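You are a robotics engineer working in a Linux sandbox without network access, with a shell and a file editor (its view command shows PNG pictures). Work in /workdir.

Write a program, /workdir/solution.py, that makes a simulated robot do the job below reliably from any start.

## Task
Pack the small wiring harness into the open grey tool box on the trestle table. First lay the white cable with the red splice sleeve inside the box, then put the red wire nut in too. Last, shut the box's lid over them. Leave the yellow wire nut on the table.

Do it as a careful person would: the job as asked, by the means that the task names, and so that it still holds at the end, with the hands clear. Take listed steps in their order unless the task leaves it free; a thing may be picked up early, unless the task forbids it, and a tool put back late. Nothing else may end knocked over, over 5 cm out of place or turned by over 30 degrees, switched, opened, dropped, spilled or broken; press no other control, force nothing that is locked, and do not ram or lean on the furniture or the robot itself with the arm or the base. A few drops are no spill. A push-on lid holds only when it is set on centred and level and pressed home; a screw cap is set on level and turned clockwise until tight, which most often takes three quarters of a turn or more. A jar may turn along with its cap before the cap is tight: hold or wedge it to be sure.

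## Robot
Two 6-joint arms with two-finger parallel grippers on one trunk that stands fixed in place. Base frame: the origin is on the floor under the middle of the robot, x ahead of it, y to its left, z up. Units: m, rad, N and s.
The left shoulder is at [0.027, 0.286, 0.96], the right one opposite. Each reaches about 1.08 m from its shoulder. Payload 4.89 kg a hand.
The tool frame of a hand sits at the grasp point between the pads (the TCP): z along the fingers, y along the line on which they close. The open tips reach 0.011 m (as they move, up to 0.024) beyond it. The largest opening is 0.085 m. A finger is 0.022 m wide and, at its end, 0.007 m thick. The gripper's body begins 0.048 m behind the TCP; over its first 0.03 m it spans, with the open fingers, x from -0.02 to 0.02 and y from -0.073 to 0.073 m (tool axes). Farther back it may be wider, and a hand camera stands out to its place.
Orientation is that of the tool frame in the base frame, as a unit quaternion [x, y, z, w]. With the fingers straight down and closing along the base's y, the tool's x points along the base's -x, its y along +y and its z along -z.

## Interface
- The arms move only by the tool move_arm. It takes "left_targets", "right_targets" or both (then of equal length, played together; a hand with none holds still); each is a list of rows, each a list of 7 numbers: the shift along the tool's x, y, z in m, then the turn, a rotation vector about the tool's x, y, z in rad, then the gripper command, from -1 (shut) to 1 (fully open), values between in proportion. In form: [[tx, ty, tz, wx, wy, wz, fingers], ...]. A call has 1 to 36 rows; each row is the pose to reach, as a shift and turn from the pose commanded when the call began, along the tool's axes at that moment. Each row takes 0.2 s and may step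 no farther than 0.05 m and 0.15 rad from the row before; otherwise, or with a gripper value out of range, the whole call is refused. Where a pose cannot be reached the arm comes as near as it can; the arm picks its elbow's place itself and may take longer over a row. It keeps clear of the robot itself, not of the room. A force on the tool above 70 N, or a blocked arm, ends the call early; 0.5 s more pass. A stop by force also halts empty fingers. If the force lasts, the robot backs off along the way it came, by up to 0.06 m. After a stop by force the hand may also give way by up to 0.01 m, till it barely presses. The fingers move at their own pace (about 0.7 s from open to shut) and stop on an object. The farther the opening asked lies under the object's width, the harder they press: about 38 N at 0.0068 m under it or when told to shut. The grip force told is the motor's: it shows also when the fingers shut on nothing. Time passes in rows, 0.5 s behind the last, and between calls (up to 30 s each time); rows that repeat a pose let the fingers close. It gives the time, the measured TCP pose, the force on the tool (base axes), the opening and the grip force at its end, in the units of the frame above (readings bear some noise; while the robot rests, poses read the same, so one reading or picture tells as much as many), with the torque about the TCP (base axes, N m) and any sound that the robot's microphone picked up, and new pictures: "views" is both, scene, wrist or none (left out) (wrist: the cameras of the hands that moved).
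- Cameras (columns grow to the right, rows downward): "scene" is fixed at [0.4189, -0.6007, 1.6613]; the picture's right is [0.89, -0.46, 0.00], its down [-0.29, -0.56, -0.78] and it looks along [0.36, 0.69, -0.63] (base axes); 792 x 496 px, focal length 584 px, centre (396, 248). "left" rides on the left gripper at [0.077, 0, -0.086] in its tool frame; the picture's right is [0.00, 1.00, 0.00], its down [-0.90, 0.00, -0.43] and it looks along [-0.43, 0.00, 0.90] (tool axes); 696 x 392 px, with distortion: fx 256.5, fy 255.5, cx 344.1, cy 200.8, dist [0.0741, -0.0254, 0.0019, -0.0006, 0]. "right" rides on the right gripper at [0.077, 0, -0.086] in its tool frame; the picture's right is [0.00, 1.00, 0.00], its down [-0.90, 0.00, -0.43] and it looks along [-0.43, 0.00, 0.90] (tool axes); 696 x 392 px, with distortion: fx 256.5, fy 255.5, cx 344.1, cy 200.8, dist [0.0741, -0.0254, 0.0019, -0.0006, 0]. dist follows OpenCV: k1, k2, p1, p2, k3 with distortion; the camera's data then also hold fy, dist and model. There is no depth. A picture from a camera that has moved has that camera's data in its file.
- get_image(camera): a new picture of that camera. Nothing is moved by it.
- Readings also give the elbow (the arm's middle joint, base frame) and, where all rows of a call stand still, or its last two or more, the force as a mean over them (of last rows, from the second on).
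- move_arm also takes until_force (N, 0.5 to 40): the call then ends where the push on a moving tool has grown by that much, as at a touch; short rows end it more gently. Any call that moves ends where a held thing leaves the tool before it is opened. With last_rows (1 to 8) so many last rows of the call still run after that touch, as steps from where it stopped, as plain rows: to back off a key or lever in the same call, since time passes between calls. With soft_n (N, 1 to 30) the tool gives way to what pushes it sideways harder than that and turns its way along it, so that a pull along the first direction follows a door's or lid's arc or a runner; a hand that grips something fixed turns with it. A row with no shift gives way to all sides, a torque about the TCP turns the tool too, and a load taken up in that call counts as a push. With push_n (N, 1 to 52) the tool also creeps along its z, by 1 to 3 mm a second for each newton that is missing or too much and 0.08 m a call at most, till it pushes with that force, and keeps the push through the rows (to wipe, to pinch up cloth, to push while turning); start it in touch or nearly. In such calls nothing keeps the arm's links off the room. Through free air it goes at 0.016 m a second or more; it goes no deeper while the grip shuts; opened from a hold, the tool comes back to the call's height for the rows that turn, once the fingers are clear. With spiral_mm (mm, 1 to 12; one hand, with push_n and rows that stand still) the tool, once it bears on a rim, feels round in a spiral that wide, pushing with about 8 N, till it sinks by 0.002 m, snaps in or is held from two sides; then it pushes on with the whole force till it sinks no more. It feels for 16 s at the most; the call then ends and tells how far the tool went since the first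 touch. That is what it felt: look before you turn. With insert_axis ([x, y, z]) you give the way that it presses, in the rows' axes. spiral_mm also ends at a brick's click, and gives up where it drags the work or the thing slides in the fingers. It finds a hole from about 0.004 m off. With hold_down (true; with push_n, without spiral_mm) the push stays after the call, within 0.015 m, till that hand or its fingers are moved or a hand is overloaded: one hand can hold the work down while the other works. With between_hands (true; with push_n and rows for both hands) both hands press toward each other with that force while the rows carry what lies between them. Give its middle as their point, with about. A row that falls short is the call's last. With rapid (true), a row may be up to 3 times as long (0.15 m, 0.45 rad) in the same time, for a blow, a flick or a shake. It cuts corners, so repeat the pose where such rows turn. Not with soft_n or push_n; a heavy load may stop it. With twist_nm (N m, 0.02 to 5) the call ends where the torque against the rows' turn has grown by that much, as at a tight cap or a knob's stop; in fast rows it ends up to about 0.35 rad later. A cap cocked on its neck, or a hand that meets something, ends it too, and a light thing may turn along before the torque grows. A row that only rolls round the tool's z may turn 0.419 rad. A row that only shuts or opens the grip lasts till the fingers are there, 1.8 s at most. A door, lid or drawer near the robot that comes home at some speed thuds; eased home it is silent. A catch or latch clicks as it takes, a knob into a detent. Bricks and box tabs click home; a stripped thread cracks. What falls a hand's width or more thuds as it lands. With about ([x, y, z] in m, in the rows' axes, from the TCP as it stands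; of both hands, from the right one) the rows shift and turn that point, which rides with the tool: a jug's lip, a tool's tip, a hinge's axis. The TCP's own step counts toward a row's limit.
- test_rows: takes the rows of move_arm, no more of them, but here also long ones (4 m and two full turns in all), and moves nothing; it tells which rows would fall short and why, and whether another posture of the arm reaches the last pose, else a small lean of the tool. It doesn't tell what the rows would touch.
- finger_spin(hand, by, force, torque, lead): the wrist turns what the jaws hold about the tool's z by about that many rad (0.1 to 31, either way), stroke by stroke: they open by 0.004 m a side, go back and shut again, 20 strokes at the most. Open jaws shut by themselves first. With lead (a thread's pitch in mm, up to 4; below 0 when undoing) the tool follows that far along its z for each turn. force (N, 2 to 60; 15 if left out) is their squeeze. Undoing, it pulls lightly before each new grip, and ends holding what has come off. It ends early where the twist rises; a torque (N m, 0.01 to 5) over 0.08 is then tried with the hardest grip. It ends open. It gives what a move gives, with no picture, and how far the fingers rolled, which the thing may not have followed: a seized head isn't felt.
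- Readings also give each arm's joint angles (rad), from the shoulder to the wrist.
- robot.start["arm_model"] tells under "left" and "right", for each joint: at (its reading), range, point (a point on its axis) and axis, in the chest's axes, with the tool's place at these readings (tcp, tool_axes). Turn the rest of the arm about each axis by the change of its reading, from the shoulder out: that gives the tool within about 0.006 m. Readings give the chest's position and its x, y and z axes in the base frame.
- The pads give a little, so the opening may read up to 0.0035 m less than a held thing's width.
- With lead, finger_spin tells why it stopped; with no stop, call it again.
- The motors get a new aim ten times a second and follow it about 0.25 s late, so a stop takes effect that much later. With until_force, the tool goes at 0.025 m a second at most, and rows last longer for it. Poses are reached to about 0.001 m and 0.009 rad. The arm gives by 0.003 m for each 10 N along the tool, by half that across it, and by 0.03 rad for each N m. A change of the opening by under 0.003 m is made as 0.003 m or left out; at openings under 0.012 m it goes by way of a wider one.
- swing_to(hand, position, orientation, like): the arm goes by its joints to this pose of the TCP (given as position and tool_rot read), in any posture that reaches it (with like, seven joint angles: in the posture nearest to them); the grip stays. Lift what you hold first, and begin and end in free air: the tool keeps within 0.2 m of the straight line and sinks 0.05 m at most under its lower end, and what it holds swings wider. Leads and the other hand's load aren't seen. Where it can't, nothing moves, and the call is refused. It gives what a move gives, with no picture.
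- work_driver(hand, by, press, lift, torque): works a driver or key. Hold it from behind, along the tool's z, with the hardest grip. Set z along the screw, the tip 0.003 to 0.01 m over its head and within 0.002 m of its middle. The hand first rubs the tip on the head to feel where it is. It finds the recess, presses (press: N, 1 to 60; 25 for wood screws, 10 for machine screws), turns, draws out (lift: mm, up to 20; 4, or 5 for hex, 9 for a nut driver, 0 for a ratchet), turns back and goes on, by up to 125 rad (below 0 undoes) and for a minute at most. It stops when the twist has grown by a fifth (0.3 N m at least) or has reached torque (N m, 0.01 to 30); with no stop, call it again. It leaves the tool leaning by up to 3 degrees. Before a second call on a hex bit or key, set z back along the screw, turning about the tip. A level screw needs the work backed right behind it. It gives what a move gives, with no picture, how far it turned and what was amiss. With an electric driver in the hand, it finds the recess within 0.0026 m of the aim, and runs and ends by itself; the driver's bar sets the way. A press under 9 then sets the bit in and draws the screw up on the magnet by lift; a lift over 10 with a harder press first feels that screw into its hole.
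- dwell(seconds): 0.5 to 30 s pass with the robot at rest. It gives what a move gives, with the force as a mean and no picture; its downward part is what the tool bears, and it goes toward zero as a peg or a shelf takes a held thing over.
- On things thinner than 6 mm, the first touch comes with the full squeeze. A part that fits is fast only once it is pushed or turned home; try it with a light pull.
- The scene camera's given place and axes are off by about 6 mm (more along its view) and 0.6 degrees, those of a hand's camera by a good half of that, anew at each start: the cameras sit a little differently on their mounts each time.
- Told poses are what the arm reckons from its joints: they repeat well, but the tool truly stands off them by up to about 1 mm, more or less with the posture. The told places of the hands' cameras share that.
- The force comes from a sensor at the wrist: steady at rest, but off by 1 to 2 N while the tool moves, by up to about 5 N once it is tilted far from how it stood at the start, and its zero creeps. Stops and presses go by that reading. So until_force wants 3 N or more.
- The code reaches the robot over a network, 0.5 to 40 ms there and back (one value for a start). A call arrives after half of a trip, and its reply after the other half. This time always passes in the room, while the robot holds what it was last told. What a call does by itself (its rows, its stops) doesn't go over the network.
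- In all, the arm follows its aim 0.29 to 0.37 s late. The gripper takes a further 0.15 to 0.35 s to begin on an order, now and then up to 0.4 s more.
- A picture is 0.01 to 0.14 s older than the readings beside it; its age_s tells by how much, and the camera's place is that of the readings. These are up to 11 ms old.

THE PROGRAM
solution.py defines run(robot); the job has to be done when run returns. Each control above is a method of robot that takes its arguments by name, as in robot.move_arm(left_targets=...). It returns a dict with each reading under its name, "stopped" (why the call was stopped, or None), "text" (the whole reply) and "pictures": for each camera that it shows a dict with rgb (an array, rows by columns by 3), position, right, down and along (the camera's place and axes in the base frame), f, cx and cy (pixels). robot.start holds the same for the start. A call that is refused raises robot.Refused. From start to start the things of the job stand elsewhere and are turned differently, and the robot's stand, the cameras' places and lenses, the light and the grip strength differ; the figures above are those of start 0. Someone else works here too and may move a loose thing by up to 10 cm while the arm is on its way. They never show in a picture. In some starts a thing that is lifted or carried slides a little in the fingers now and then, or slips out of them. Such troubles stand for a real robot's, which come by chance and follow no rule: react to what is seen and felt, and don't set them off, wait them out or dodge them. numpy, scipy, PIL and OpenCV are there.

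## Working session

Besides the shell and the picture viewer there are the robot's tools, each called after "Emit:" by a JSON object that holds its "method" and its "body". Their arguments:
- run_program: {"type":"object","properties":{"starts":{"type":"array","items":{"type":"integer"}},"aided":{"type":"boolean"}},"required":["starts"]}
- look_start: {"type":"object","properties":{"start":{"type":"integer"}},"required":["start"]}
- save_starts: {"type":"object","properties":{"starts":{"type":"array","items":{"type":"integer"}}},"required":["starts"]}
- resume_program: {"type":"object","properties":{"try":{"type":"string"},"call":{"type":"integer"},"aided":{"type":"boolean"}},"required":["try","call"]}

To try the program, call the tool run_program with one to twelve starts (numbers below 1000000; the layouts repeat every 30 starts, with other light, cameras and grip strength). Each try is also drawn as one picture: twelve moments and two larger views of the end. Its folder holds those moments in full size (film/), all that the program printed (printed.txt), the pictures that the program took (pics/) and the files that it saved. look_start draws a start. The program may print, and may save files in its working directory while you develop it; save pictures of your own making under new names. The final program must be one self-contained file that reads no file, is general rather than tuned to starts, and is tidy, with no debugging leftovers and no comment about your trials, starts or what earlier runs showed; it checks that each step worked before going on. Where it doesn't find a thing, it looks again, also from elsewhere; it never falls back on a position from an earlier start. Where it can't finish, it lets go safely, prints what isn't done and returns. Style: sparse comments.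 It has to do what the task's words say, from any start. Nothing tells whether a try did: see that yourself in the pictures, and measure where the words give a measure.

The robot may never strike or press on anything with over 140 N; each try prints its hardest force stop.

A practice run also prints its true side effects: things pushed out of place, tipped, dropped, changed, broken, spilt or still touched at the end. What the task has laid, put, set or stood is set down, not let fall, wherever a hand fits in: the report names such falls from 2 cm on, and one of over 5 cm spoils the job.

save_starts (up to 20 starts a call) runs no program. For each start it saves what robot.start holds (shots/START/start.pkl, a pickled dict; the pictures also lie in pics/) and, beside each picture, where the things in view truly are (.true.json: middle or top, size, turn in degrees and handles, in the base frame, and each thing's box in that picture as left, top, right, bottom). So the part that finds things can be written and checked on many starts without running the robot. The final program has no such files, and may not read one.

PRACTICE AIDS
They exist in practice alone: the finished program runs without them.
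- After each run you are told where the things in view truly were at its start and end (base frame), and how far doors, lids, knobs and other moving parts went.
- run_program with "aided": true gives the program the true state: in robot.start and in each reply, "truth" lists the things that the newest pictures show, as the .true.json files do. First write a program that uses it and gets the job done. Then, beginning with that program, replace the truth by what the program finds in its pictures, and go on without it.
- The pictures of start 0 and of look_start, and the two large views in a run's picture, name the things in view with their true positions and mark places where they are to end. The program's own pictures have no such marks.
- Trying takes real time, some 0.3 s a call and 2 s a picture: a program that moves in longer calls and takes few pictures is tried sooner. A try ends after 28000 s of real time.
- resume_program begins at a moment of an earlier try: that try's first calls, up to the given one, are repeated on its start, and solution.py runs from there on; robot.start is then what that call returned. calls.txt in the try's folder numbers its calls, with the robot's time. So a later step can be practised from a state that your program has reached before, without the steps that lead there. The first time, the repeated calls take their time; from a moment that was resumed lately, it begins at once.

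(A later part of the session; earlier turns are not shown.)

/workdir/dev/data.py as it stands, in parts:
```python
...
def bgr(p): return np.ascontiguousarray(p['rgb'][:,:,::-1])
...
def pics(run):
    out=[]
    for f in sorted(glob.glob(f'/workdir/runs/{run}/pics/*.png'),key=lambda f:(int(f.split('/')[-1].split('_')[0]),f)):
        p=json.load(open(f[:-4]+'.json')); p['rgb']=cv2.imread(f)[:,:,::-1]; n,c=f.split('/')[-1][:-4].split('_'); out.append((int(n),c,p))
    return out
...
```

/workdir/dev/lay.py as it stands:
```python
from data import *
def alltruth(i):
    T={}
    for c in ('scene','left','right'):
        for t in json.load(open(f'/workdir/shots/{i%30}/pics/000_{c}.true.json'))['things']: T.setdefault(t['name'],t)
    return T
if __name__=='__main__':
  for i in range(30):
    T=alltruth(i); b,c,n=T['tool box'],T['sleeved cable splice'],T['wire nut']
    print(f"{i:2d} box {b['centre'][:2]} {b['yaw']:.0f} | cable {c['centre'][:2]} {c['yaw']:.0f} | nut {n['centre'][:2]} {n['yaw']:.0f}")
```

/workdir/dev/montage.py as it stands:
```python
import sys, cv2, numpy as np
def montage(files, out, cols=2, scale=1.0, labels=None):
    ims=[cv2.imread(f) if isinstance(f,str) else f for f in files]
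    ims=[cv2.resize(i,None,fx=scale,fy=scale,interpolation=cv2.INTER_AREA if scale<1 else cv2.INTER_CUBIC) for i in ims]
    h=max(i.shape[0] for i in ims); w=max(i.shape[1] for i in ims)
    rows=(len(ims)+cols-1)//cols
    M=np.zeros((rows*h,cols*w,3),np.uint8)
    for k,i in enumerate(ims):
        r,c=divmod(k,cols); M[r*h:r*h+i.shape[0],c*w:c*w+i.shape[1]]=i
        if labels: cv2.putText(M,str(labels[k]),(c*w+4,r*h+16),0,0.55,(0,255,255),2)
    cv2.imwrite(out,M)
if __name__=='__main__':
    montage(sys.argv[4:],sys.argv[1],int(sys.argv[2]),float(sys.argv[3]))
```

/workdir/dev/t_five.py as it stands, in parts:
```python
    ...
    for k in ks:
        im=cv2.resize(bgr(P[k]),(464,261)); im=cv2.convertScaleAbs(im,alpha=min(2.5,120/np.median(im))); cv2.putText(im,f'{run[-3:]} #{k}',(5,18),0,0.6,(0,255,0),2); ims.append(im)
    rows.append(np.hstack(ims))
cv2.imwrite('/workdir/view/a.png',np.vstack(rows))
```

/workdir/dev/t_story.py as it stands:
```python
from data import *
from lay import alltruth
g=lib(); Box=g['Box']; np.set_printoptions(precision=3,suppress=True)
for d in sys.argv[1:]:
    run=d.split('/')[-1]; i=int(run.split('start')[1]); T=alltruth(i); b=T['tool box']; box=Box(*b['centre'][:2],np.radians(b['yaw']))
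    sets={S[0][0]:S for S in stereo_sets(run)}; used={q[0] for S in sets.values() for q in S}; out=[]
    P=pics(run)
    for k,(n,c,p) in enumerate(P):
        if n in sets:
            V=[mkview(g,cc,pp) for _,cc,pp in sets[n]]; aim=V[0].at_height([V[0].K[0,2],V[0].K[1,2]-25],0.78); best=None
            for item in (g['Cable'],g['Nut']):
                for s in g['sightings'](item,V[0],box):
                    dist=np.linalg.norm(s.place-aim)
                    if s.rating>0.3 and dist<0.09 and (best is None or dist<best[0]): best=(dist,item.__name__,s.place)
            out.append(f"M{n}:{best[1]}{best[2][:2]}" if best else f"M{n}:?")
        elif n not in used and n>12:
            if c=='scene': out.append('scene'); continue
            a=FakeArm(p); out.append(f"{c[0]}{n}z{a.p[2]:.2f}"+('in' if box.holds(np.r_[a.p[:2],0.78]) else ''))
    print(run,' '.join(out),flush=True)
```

Emit:
{"method": "run_program", "body": {"starts": [312,313,314,375,346,327,328], "aided": false}}

```text
start 312: the program ran to its end; ended at 222 s after 84 calls; force stops 0; side effects: none; picture: runs/046_start312/film.png
truly, at the start (base frame, m): sleeved cable splice middle [0.748, 0.293, 0.78], turned -68.0 degrees; tool box middle [0.69, -0.15, 0.836], turned -90.0 degrees; wire nut middle [0.968, 0.183, 0.788], turned 112.0 degrees; tool box lid middle [0.865, -0.15, 0.992], turned to 105.0 degrees (shut 0.0, open 105.0)
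truly, at the end (base frame, m): sleeved cable splice middle [0.688, -0.1, 0.784], turned -105.0 degrees; tool box middle [0.689, -0.15, 0.836], turned -90.0 degrees; wire nut middle [0.703, -0.225, 0.792], turned 90.0 degrees; tool box lid middle [0.688, -0.15, 0.942], turned to -0.0 degrees (shut 0.0, open 105.0)
truly, parts that move: tool box lid turns from 0 (shut) to 105 (open) degrees: 105 at the start, -0 to 105 on the way, -0 at the end; screw gun chuck turns from 0 (shut) to 360 (open) degrees: -0 at the start, -0 to -0 on the way, -0 at the end; screw gun direction switch slides from 0 (shut) to 8 (open) mm: 0 at the start, 0 to 0 on the way, 0 at the end; screw gun trigger slides from 0 (shut) to 8 (open) mm: -0 at the start, -0 to -0 on the way, -0 at the end; third cleat screw slides from 0 (shut) to 16 (open) mm: -0 at the start, -0 to -0 on the way, -0 at the end; second cleat screw slides from 0 (shut) to 10 (open) mm: 0 at the start, 0 to 0 on the way, 0 at the end; first cleat screw slides from 0 (shut) to 10 (open) mm: 0 at the start, 0 to 0 on the way, 0 at the end; pack five release button turns from 0 (shut) to 12 (open) degrees: -0 at the start, -0 to -0 on the way, -0 at the end

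start 313: the program ran to its end; ended at 247 s after 104 calls; force stops 0; side effects: none; picture: runs/046_start313/film.png
truly, at the start (base frame, m): sleeved cable splice middle [0.735, 0.283, 0.78], turned -110.0 degrees; tool box middle [0.706, -0.188, 0.836], turned 86.0 degrees; wire nut middle [0.879, 0.079, 0.788], turned 116.0 degrees; tool box lid middle [0.532, -0.176, 0.992], turned to 105.0 degrees (shut 0.0, open 105.0)
truly, at the end (base frame, m): sleeved cable splice middle [0.693, -0.111, 0.784], turned -110.0 degrees; tool box middle [0.706, -0.188, 0.836], turned 86.0 degrees; wire nut middle [0.695, -0.242, 0.792], turned 122.0 degrees; tool box lid middle [0.707, -0.188, 0.942], turned to -0.0 degrees (shut 0.0, open 105.0)
truly, parts that move: tool box lid turns from 0 (shut) to 105 (open) degrees: 105 at the start, -0 to 105 on the way, -0 at the end; screw gun chuck turns from 0 (shut) to 360 (open) degrees: -0 at the start, -0 to -0 on the way, -0 at the end; screw gun direction switch slides from 0 (shut) to 8 (open) mm: 0 at the start, 0 to 0 on the way, 0 at the end; screw gun trigger slides from 0 (shut) to 8 (open) mm: -0 at the start, -0 to -0 on the way, -0 at the end; second cleat screw slides from 0 (shut) to 10 (open) mm: 0 at the start, 0 to 0 on the way, 0 at the end; third cleat screw slides from 0 (shut) to 16 (open) mm: -0 at the start, -0 to -0 on the way, -0 at the end; first cleat screw slides from 0 (shut) to 10 (open) mm: 0 at the start, 0 to 0 on the way, 0 at the end; pack five release button turns from 0 (shut) to 12 (open) degrees: -0 at the start, -0 to -0 on the way, -0 at the end

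start 314: the program ran to its end; ended at 260 s after 106 calls; force stops 0; side effects: none; picture: runs/046_start314/film.png
truly, at the start (base frame, m): sleeved cable splice middle [0.782, 0.384, 0.78], turned 161.0 degrees; tool box middle [0.717, -0.06, 0.836], turned 82.0 degrees; wire nut middle [0.886, 0.254, 0.788], turned 3.0 degrees; tool box lid middle [0.544, -0.035, 0.992], turned to 105.0 degrees (shut 0.0, open 105.0)
truly, at the end (base frame, m): sleeved cable splice middle [0.695, 0.021, 0.784], turned -82.0 degrees; tool box middle [0.718, -0.06, 0.836], turned 82.0 degrees; wire nut middle [0.727, 0.04, 0.792], turned 49.0 degrees; tool box lid middle [0.719, -0.06, 0.942], turned to -0.0 degrees (shut 0.0, open 105.0)
truly, parts that move: tool box lid turns from 0 (shut) to 105 (open) degrees: 105 at the start, -0 to 105 on the way, -0 at the end; screw gun chuck turns from 0 (shut) to 360 (open) degrees: -0 at the start, -0 to -0 on the way, -0 at the end; first cleat screw slides from 0 (shut) to 10 (open) mm: 0 at the start, 0 to 0 on the way, 0 at the end; second cleat screw slides from 0 (shut) to 10 (open) mm: 0 at the start, 0 to 0 on the way, 0 at the end; third cleat screw slides from 0 (shut) to 16 (open) mm: -0 at the start, -0 to -0 on the way, -0 at the end; screw gun direction switch slides from 0 (shut) to 8 (open) mm: 0 at the start, 0 to 0 on the way, 0 at the end; screw gun trigger slides from 0 (shut) to 8 (open) mm: -0 at the start, -0 to -0 on the way, -0 at the end; table charger switch turns from 0 (shut) to 52 (open) degrees: -0 at the start, -0 to -0 on the way, -0 at the end

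start 375: the program ran to its end; ended at 427 s after 186 calls; force stops 0; side effects: none; picture: runs/046_start375/film.png
truly, at the start (base frame, m): sleeved cable splice middle [0.754, 0.307, 0.78], turned -92.0 degrees; tool box middle [0.74, -0.2, 0.836], turned -90.0 degrees; wire nut middle [1.008, 0.127, 0.788], turned 148.0 degrees; tool box lid middle [0.915, -0.2, 0.992], turned to 105.0 degrees (shut 0.0, open 105.0)
truly, at the end (base frame, m): sleeved cable splice middle [0.726, -0.129, 0.785], turned -60.0 degrees; tool box middle [0.74, -0.2, 0.836], turned -90.0 degrees; wire nut middle [0.742, -0.281, 0.792], turned 98.0 degrees; tool box lid middle [0.739, -0.2, 0.942], turned to -0.0 degrees (shut 0.0, open 105.0)
truly, parts that move: tool box lid turns from 0 (shut) to 105 (open) degrees: 105 at the start, -0 to 105 on the way, -0 at the end; screw gun chuck turns from 0 (shut) to 360 (open) degrees: -0 at the start, -0 to -0 on the way, -0 at the end; screw gun direction switch slides from 0 (shut) to 8 (open) mm: 0 at the start, 0 to 0 on the way, 0 at the end; second cleat screw slides from 0 (shut) to 10 (open) mm: 0 at the start, 0 to 0 on the way, 0 at the end; third cleat screw slides from 0 (shut) to 16 (open) mm: -0 at the start, -0 to -0 on the way, -0 at the end; screw gun trigger slides from 0 (shut) to 8 (open) mm: -0 at the start, -0 to -0 on the way, -0 at the end; first cleat screw slides from 0 (shut) to 10 (open) mm: 0 at the start, 0 to 0 on the way, 0 at the end; pack five release button turns from 0 (shut) to 12 (open) degrees: -0 at the start, -0 to -0 on the way, -0 at the end

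start 346: the program ran to its end; ended at 229 s after 85 calls; force stops 0; side effects: none; picture: runs/046_start346/film.png
truly, at the start (base frame, m): sleeved cable splice middle [0.679, 0.226, 0.78], turned 143.0 degrees; tool box middle [0.69, -0.1, 0.836], turned -90.0 degrees; wire nut middle [0.952, 0.205, 0.788], turned -23.0 degrees; tool box lid middle [0.865, -0.1, 0.992], turned to 105.0 degrees (shut 0.0, open 105.0)
truly, at the end (base frame, m): sleeved cable splice middle [0.685, -0.041, 0.784], turned 121.0 degrees; tool box middle [0.689, -0.1, 0.836], turned -90.0 degrees; wire nut middle [0.685, -0.166, 0.792], turned -93.0 degrees; tool box lid middle [0.688, -0.1, 0.942], turned to -0.0 degrees (shut 0.0, open 105.0)
truly, parts that move: tool box lid turns from 0 (shut) to 105 (open) degrees: 105 at the start, -0 to 105 on the way, -0 at the end; screw gun chuck turns from 0 (shut) to 360 (open) degrees: -0 at the start, -0 to -0 on the way, -0 at the end; screw gun direction switch slides from 0 (shut) to 8 (open) mm: 0 at the start, 0 to 0 on the way, 0 at the end; screw gun trigger slides from 0 (shut) to 8 (open) mm: -0 at the start, -0 to -0 on the way, -0 at the end; pack five release button turns from 0 (shut) to 12 (open) degrees: -0 at the start, -0 to -0 on the way, -0 at the end; third cleat screw slides from 0 (shut) to 16 (open) mm: -0 at the start, -0 to -0 on the way, -0 at the end; second cleat screw slides from 0 (shut) to 10 (open) mm: 0 at the start, 0 to 0 on the way, 0 at the end; table charger switch turns from 0 (shut) to 52 (open) degrees: -0 at the start, -0 to -0 on the way, -0 at the end

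start 327: the program ran to its end; ended at 222 s after 83 calls; force stops 0; side effects: none; picture: runs/046_start327/film.png
truly, at the start (base frame, m): sleeved cable splice middle [0.692, 0.15, 0.78], turned -117.0 degrees; tool box middle [0.692, -0.284, 0.836], turned 88.0 degrees; wire nut middle [0.97, 0.379, 0.788], turned 41.0 degrees; tool box lid middle [0.517, -0.278, 0.992], turned to 105.0 degrees (shut 0.0, open 105.0)
truly, at the end (base frame, m): sleeved cable splice middle [0.679, -0.235, 0.784], turned -122.0 degrees; tool box middle [0.693, -0.284, 0.837], turned 88.0 degrees; wire nut middle [0.689, -0.266, 0.792], turned -12.0 degrees; tool box lid middle [0.694, -0.284, 0.942], turned to -0.0 degrees (shut 0.0, open 105.0)
truly, parts that move: tool box lid turns from 0 (shut) to 105 (open) degrees: 105 at the start, -0 to 105 on the way, -0 at the end; screw gun chuck turns from 0 (shut) to 360 (open) degrees: -0 at the start, -0 to -0 on the way, -0 at the end; screw gun direction switch slides from 0 (shut) to 8 (open) mm: 0 at the start, 0 to 0 on the way, 0 at the end; screw gun trigger slides from 0 (shut) to 8 (open) mm: -0 at the start, -0 to -0 on the way, -0 at the end; pack five release button turns from 0 (shut) to 12 (open) degrees: -0 at the start, -0 to -0 on the way, -0 at the end; third cleat screw slides from 0 (shut) to 16 (open) mm: -0 at the start, -0 to -0 on the way, -0 at the end; second cleat screw slides from 0 (shut) to 10 (open) mm: 0 at the start, 0 to 0 on the way, 0 at the end; first cleat screw slides from 0 (shut) to 10 (open) mm: 0 at the start, 0 to 0 on the way, 0 at the end

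start 328: the program ran to its end; ended at 216 s after 84 calls; force stops 0; side effects: none; picture: runs/046_start328/film.png
truly, at the start (base frame, m): sleeved cable splice middle [0.723, 0.295, 0.78], turned 169.0 degrees; tool box middle [0.674, -0.117, 0.836], turned 89.0 degrees; wire nut middle [0.945, 0.13, 0.788], turned -49.0 degrees; tool box lid middle [0.499, -0.114, 0.992], turned to 105.0 degrees (shut 0.0, open 105.0)
truly, at the end (base frame, m): sleeved cable splice middle [0.656, -0.043, 0.784], turned 119.0 degrees; tool box middle [0.674, -0.117, 0.836], turned 89.0 degrees; wire nut middle [0.651, -0.147, 0.792], turned -115.0 degrees; tool box lid middle [0.675, -0.117, 0.942], turned to -0.0 degrees (shut 0.0, open 105.0)
truly, parts that move: tool box lid turns from 0 (shut) to 105 (open) degrees: 105 at the start, -0 to 105 on the way, -0 at the end; screw gun chuck turns from 0 (shut) to 360 (open) degrees: -0 at the start, -0 to -0 on the way, -0 at the end; screw gun direction switch slides from 0 (shut) to 8 (open) mm: 0 at the start, 0 to 0 on the way, 0 at the end; screw gun trigger slides from 0 (shut) to 8 (open) mm: -0 at the start, -0 to -0 on the way, -0 at the end; second cleat screw slides from 0 (shut) to 10 (open) mm: 0 at the start, 0 to 0 on the way, 0 at the end; third cleat screw slides from 0 (shut) to 16 (open) mm: -0 at the start, -0 to -0 on the way, -0 at the end; pack five release button turns from 0 (shut) to 12 (open) degrees: -0 at the start, -0 to -0 on the way, -0 at the end; first cleat screw slides from 0 (shut) to 10 (open) mm: 0 at the start, 0 to 0 on the way, 0 at the end
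```

```bash
cd /workdir && md5sum solution.py runs/04[3-6]_*/solution.py | awk '{print $1}' | uniq -c; echo "printed bytes: $(cat runs/04[3-6]_*/printed.txt | wc -c)"; echo "--- leftovers:"; grep -nE "open\(|pickle|truth|print\(|imwrite|TODO|debug|import " solution.py; echo "--- comments:"; grep -n "#" solution.py; cd dev; ls -d ../runs/04[56]_* | xargs -P 2 -n 7 python3 t_story.py | sort
```

```text
     31 fb3a71102ba3d50d69d8943beb67fc8b
printed bytes: 0
--- leftovers:
2:import copy
3:import itertools
4:from collections import deque, namedtuple
6:import cv2
7:import numpy as np
8:from scipy import ndimage, spatial
9:from scipy.spatial.transform import Rotation
1342:        print(f"Not done: {', '.join(name for name, _ in steps)} ({error})")
--- comments:
13:CLUTTER = 0.15  # height allowed for things on the table that have not been measured
14:SIDEWAYS = 0.58  # farther to a side than this there may be a wall
239:        # A mark on the table matches in every view; a raised edge may be hidden from one of two opposite views.
422:        self.tried = []  # where the finger tips were at earlier grasps
514:        # A short item whose middle is not well between the pads is squeezed out of them.
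615:        # The jaws square the item to themselves, so it is upright when they close along a level line.
931:        # A nut with its wide end up shows its red at its full height.
964:        # Seen from the item, what lies just beyond an edge is taken to be solid too.
977:        self.seen = {Cable: [], Nut: []}  # picture by picture, the rated places where an item may be
979:        self.earlier = {}  # the pictures taken until each item was first found
980:        self.found = []  # every place where an item has been measured
981:        self.gripped = {}  # where the fingers first closed on each item
982:        self.packed = np.zeros((0, 3))  # points over what lies in the box
1074:        # Seen with the hand turned about, the error of the camera's mount changes sides and cancels.
1250:        retries = 4  # for laying down anew what has fallen into the box
1265:            # If it is found again at the same place, it was only hidden from the hand's camera.
045_start305 M16:Cable[0.703 0.288] l32z0.86 l35z0.80 l43z0.98in scene l51z0.98in M53:Nut[0.833 0.148] l70z0.86 l74z0.80 l82z0.97in scene l89z0.97in r93z1.15 scene
045_start306 M16:Cable[0.742 0.321] l32z0.86 l35z0.80 l40z0.98 M42:Cable[0.654 0.292] l59z0.86 l62z0.80 l70z0.97in scene l78z0.97in M82:Nut[0.994 0.286] l98z0.86 l102z0.80 l109z0.97in scene l116z0.97in r120z1.15 scene
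045_start307 M16:Cable[0.687 0.337] l32z0.85 l35z0.80 l43z0.97in scene l51z0.97in M53:Nut[0.977 0.23 ] l71z0.86 l75z0.98 M78:Nut[0.994 0.283] l94z0.86 l98z0.80 l105z0.97in scene l112z0.97in r116z1.15 scene
045_start308 M16:Cable[0.667 0.351] l33z0.85 l36z0.80 l41z0.98 M43:Cable[0.687 0.42 ] l60z0.86 l63z0.80 l71z0.98in scene l79z0.98in M81:Nut[0.892 0.26 ] l97z0.86 l101z0.80 l109z0.98in scene l116z0.98in r120z1.16 scene
045_start309 M16:Cable[0.722 0.199] l33z0.86 l36z0.80 l44z0.97in scene l52z0.97in M54:Nut[0.832 0.195] l72z0.86 l75z0.80 l84z0.98in scene l91z0.98in r95z1.16 scene
045_start310 M16:Cable[0.683 0.444] l33z0.86 l37z0.80 l45z0.97in scene l53z0.97in M56:Nut[0.823 0.177] l73z0.86 l77z0.80 l85z0.98in scene l92z0.98in r96z1.15 scene
045_start371 M16:Cable[0.696 0.166] l33z0.85 l36z0.80 l40z0.98 M43:Cable[0.793 0.147] l60z0.86 l63z0.80 l71z0.97in scene l79z0.97in M83:Nut[0.942 0.119] l99z0.86 l103z0.80 l111z0.97in scene l118z0.97in r122z1.15 scene
046_start312 M16:Cable[0.751 0.292] l32z0.86 l35z0.80 l43z0.97in scene l51z0.97in M55:Nut[0.969 0.18 ] l72z0.86 l76z0.80 l84z0.98in scene l91z0.98in r95z1.15 scene
046_start313 M15:Cable[0.74  0.283] l32z0.86 l35z0.80 l39z0.98 M41:Cable[0.662 0.237] l58z0.86 l61z0.80 l69z0.98in scene l77z0.98in M79:Nut[0.877 0.074] l96z0.86 l100z0.80 l107z0.98in scene l114z0.98in r118z1.16 scene
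046_start314 M16:Cable[0.78  0.383] l32z0.85 l35z0.80 l39z0.98 M42:Cable[0.775 0.477] l60z0.85 l63z0.80 l71z0.97in scene l79z0.97in M81:Nut[0.886 0.257] l98z0.85 l102z0.80 l110z0.97in scene l117z0.97in r121z1.16 scene
046_start327 M16:Cable[0.692 0.149] l33z0.85 l37z0.80 l45z0.98in scene l53z0.98in M56:Nut[0.97  0.378] l72z0.86 l76z0.80 l85z0.97in scene l92z0.97in r96z1.16 scene
046_start328 M16:Cable[0.726 0.296] l33z0.86 l36z0.80 l44z0.97in scene l52z0.97in M54:Nut[0.948 0.132] l71z0.86 l75z0.80 l84z0.98in scene l91z0.98in r95z1.16 scene
046_start346 M16:Cable[0.678 0.222] l32z0.85 l35z0.80 l43z0.98in scene l51z0.98in M55:Nut[0.948 0.204] l72z0.86 l76z0.80 l85z0.97in scene l92z0.97in r96z1.15 scene
046_start375 M16:Cable[0.756 0.303] l33z0.85 l36z0.80 M45:Cable[0.764 0.301] l63z0.86 l67z0.98 M69:Cable[0.699 0.302] l85z0.86 l88z0.80 M97:Cable[0.7   0.301] l120z0.98in scene l127z0.98in M129:Nut[1.007 0.122] l145z0.86 l148z0.80 M152:Nut[1.011 0.123] M178:Nut[1.01  0.122] l203z0.98in scene l209z0.98in r213z1.15 scene
```

View /workdir/runs/046_start375/film.png

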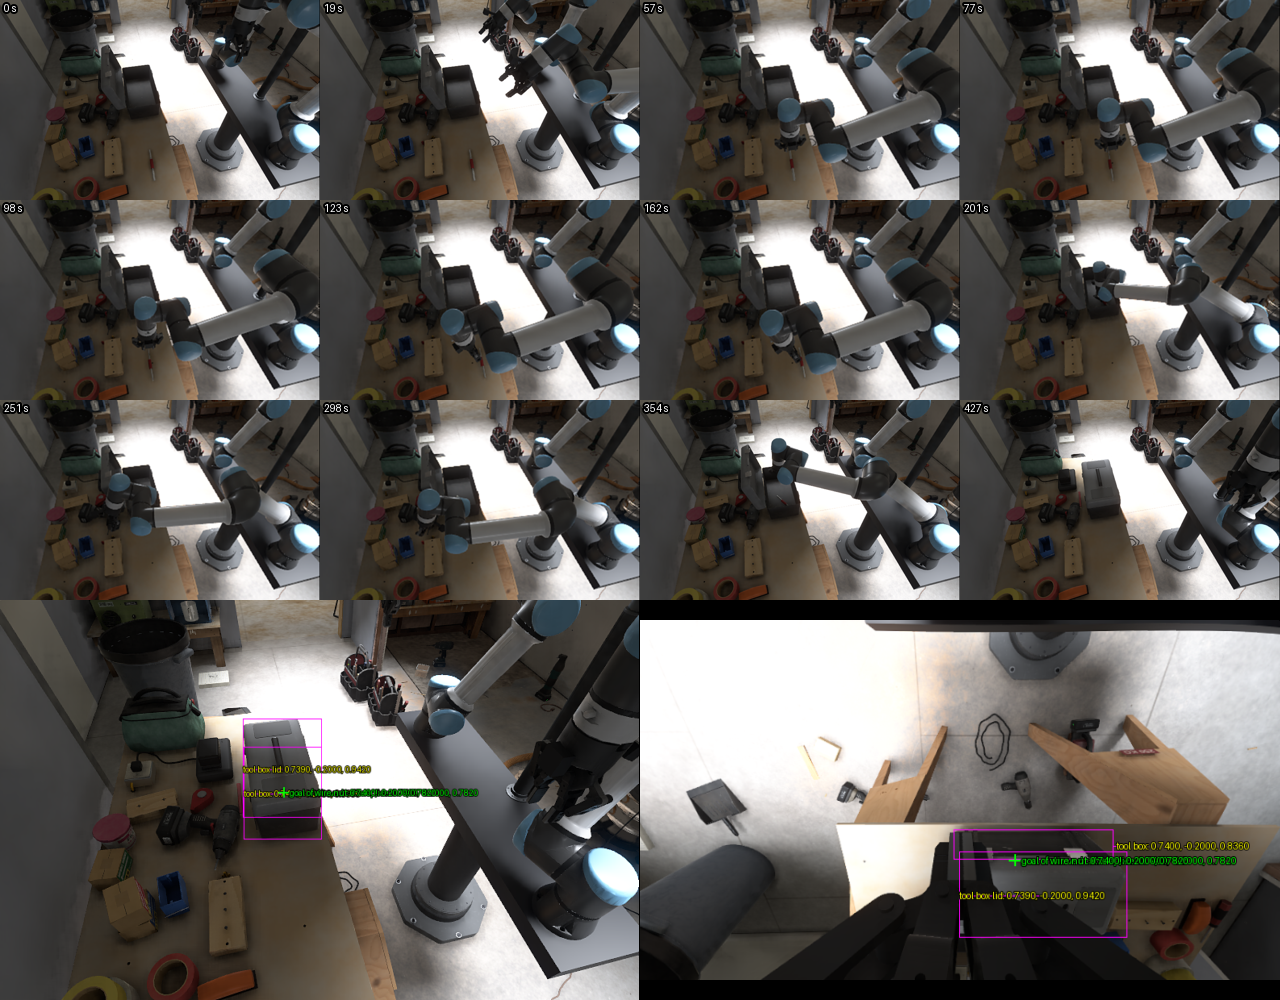

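```bash
cd /workdir/dev && cat > t_six.py <<'EOF'
from data import *
cases=[('045_start306',35),('045_start308',36),('045_start371',36),('046_start313',35),('046_start314',35)]+[('046_start375',k) for k in (36,45,88,97,148,152,178)]
ims=[]
for run,k in cases:
    P={n:p for n,c,p in pics(run)}
    im=cv2.resize(bgr(P[k]),(464,261)); im=cv2.convertScaleAbs(im,alpha=min(2.5,110/np.median(im))); cv2.putText(im,f'{run[-3:]} #{k}',(5,18),0,0.6,(0,255,0),2); ims.append(im)
cv2.imwrite('/workdir/view/a.png',np.vstack([np.hstack(ims[i:i+4]) for i in range(0,12,4)]))
EOF
python3 t_six.py; cd ..; awk '{d=$2-t; t=$2; printf "%s", ($4=="get_image"? "P " : sprintf("%s:%.1f ", $1, d))}' runs/046_start375/calls.txt
```

```text
1:2.9 P 3:2.7 P 5:6.9 P 7:6.9 P P 10:16.1 11:2.8 P 13:1.7 P 15:1.7 P 17:1.7 P 19:1.7 P 21:4.9 P 23:6.7 24:5.5 P 26:2.4 27:2.5 P 29:2.3 30:0.9 31:1.5 32:2.2 33:2.9 34:3.8 P 36:1.7 P 38:1.7 P 40:1.7 P 42:1.7 P 44:5.5 P 46:5.2 47:5.5 P 49:2.5 50:3.1 P 52:2.0 P 54:1.7 P 56:1.7 P 58:1.7 P 60:1.7 P 62:4.9 P 64:5.1 65:5.5 P 67:2.4 68:2.3 P 70:2.3 71:0.9 72:2.4 73:1.7 74:1.9 75:3.2 P 77:1.7 P 79:1.7 P 81:1.7 P 83:1.7 P 85:4.9 P 87:5.1 88:5.5 89:2.4 90:2.5 91:2.3 92:0.8 93:2.5 94:2.7 95:3.6 P P 98:8.5 99:2.2 100:2.1 101:3.1 P 103:4.5 P 105:1.7 P 107:1.7 P 109:1.7 P 111:1.7 P 113:7.9 P 115:6.5 116:5.8 P 118:2.4 119:2.5 P 121:3.3 122:5.4 P 124:1.8 P 126:1.7 P 128:1.7 P 130:1.7 P 132:4.5 133:4.5 P 135:8.1 136:5.7 137:2.4 138:2.3 139:2.4 140:0.9 141:1.8 142:2.2 143:2.3 144:3.2 145:5.3 P 147:1.7 P 149:1.8 P 151:1.7 P 153:1.7 P 155:4.5 156:4.5 P 158:8.9 159:5.8 160:2.4 161:2.4 162:2.5 163:0.8 164:1.3 165:2.6 166:2.9 167:5.1 P P 170:8.8 171:2.4 172:2.0 173:3.1 P 175:7.7 176:7.7 P P 179:5.4 180:14.7 181:6.0 182:2.2 183:0.9 184:2.9 185:1.6 186:7.5 
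```

View /workdir/view/a.png

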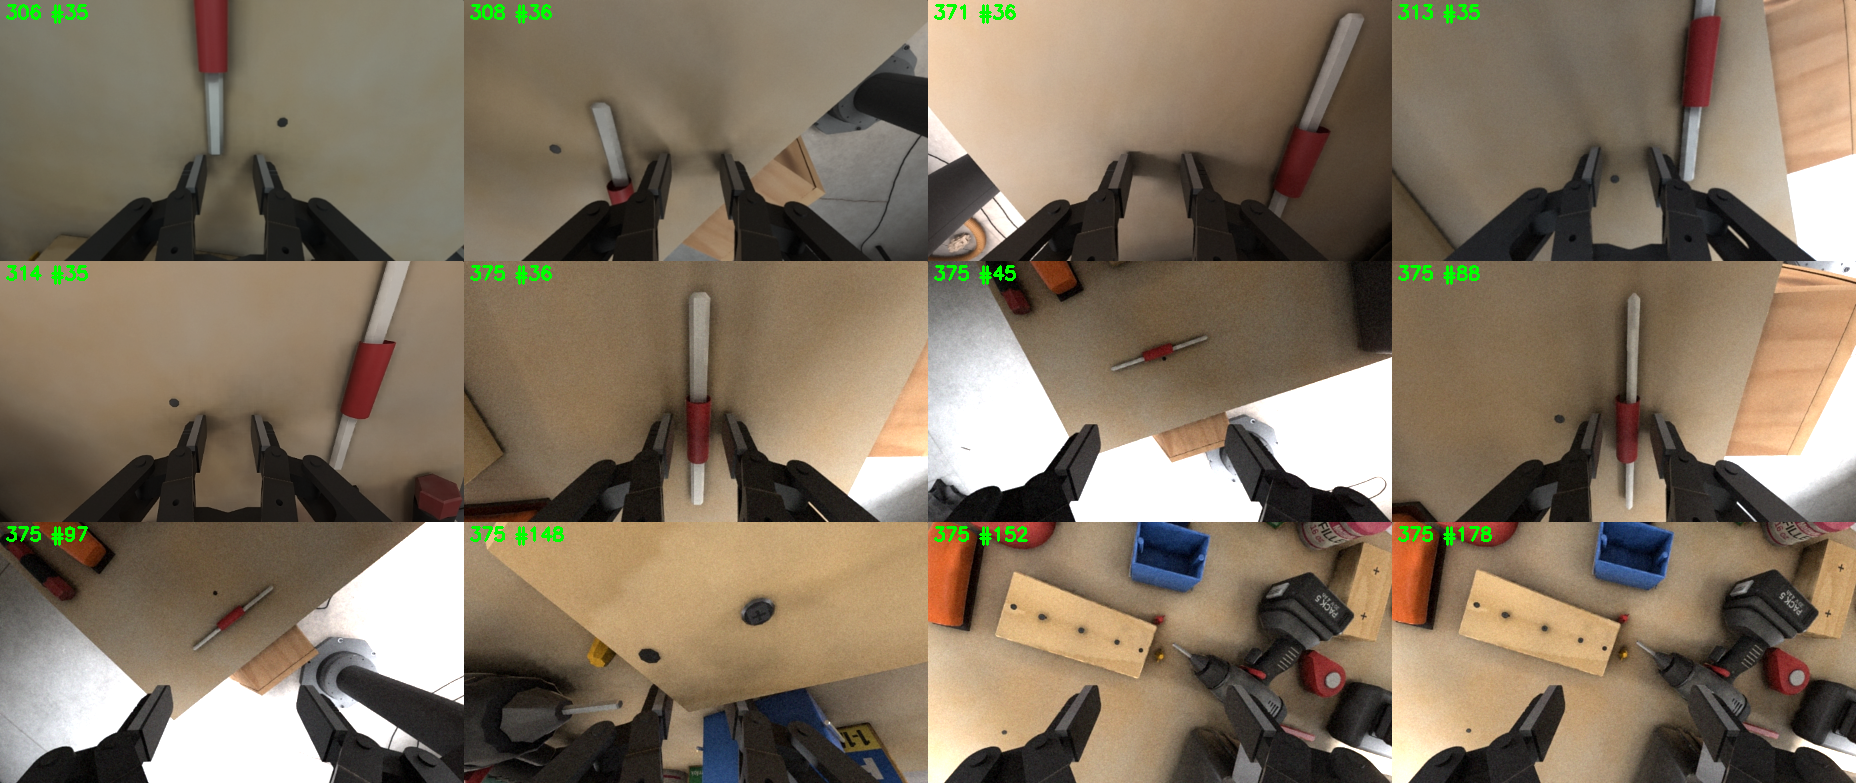

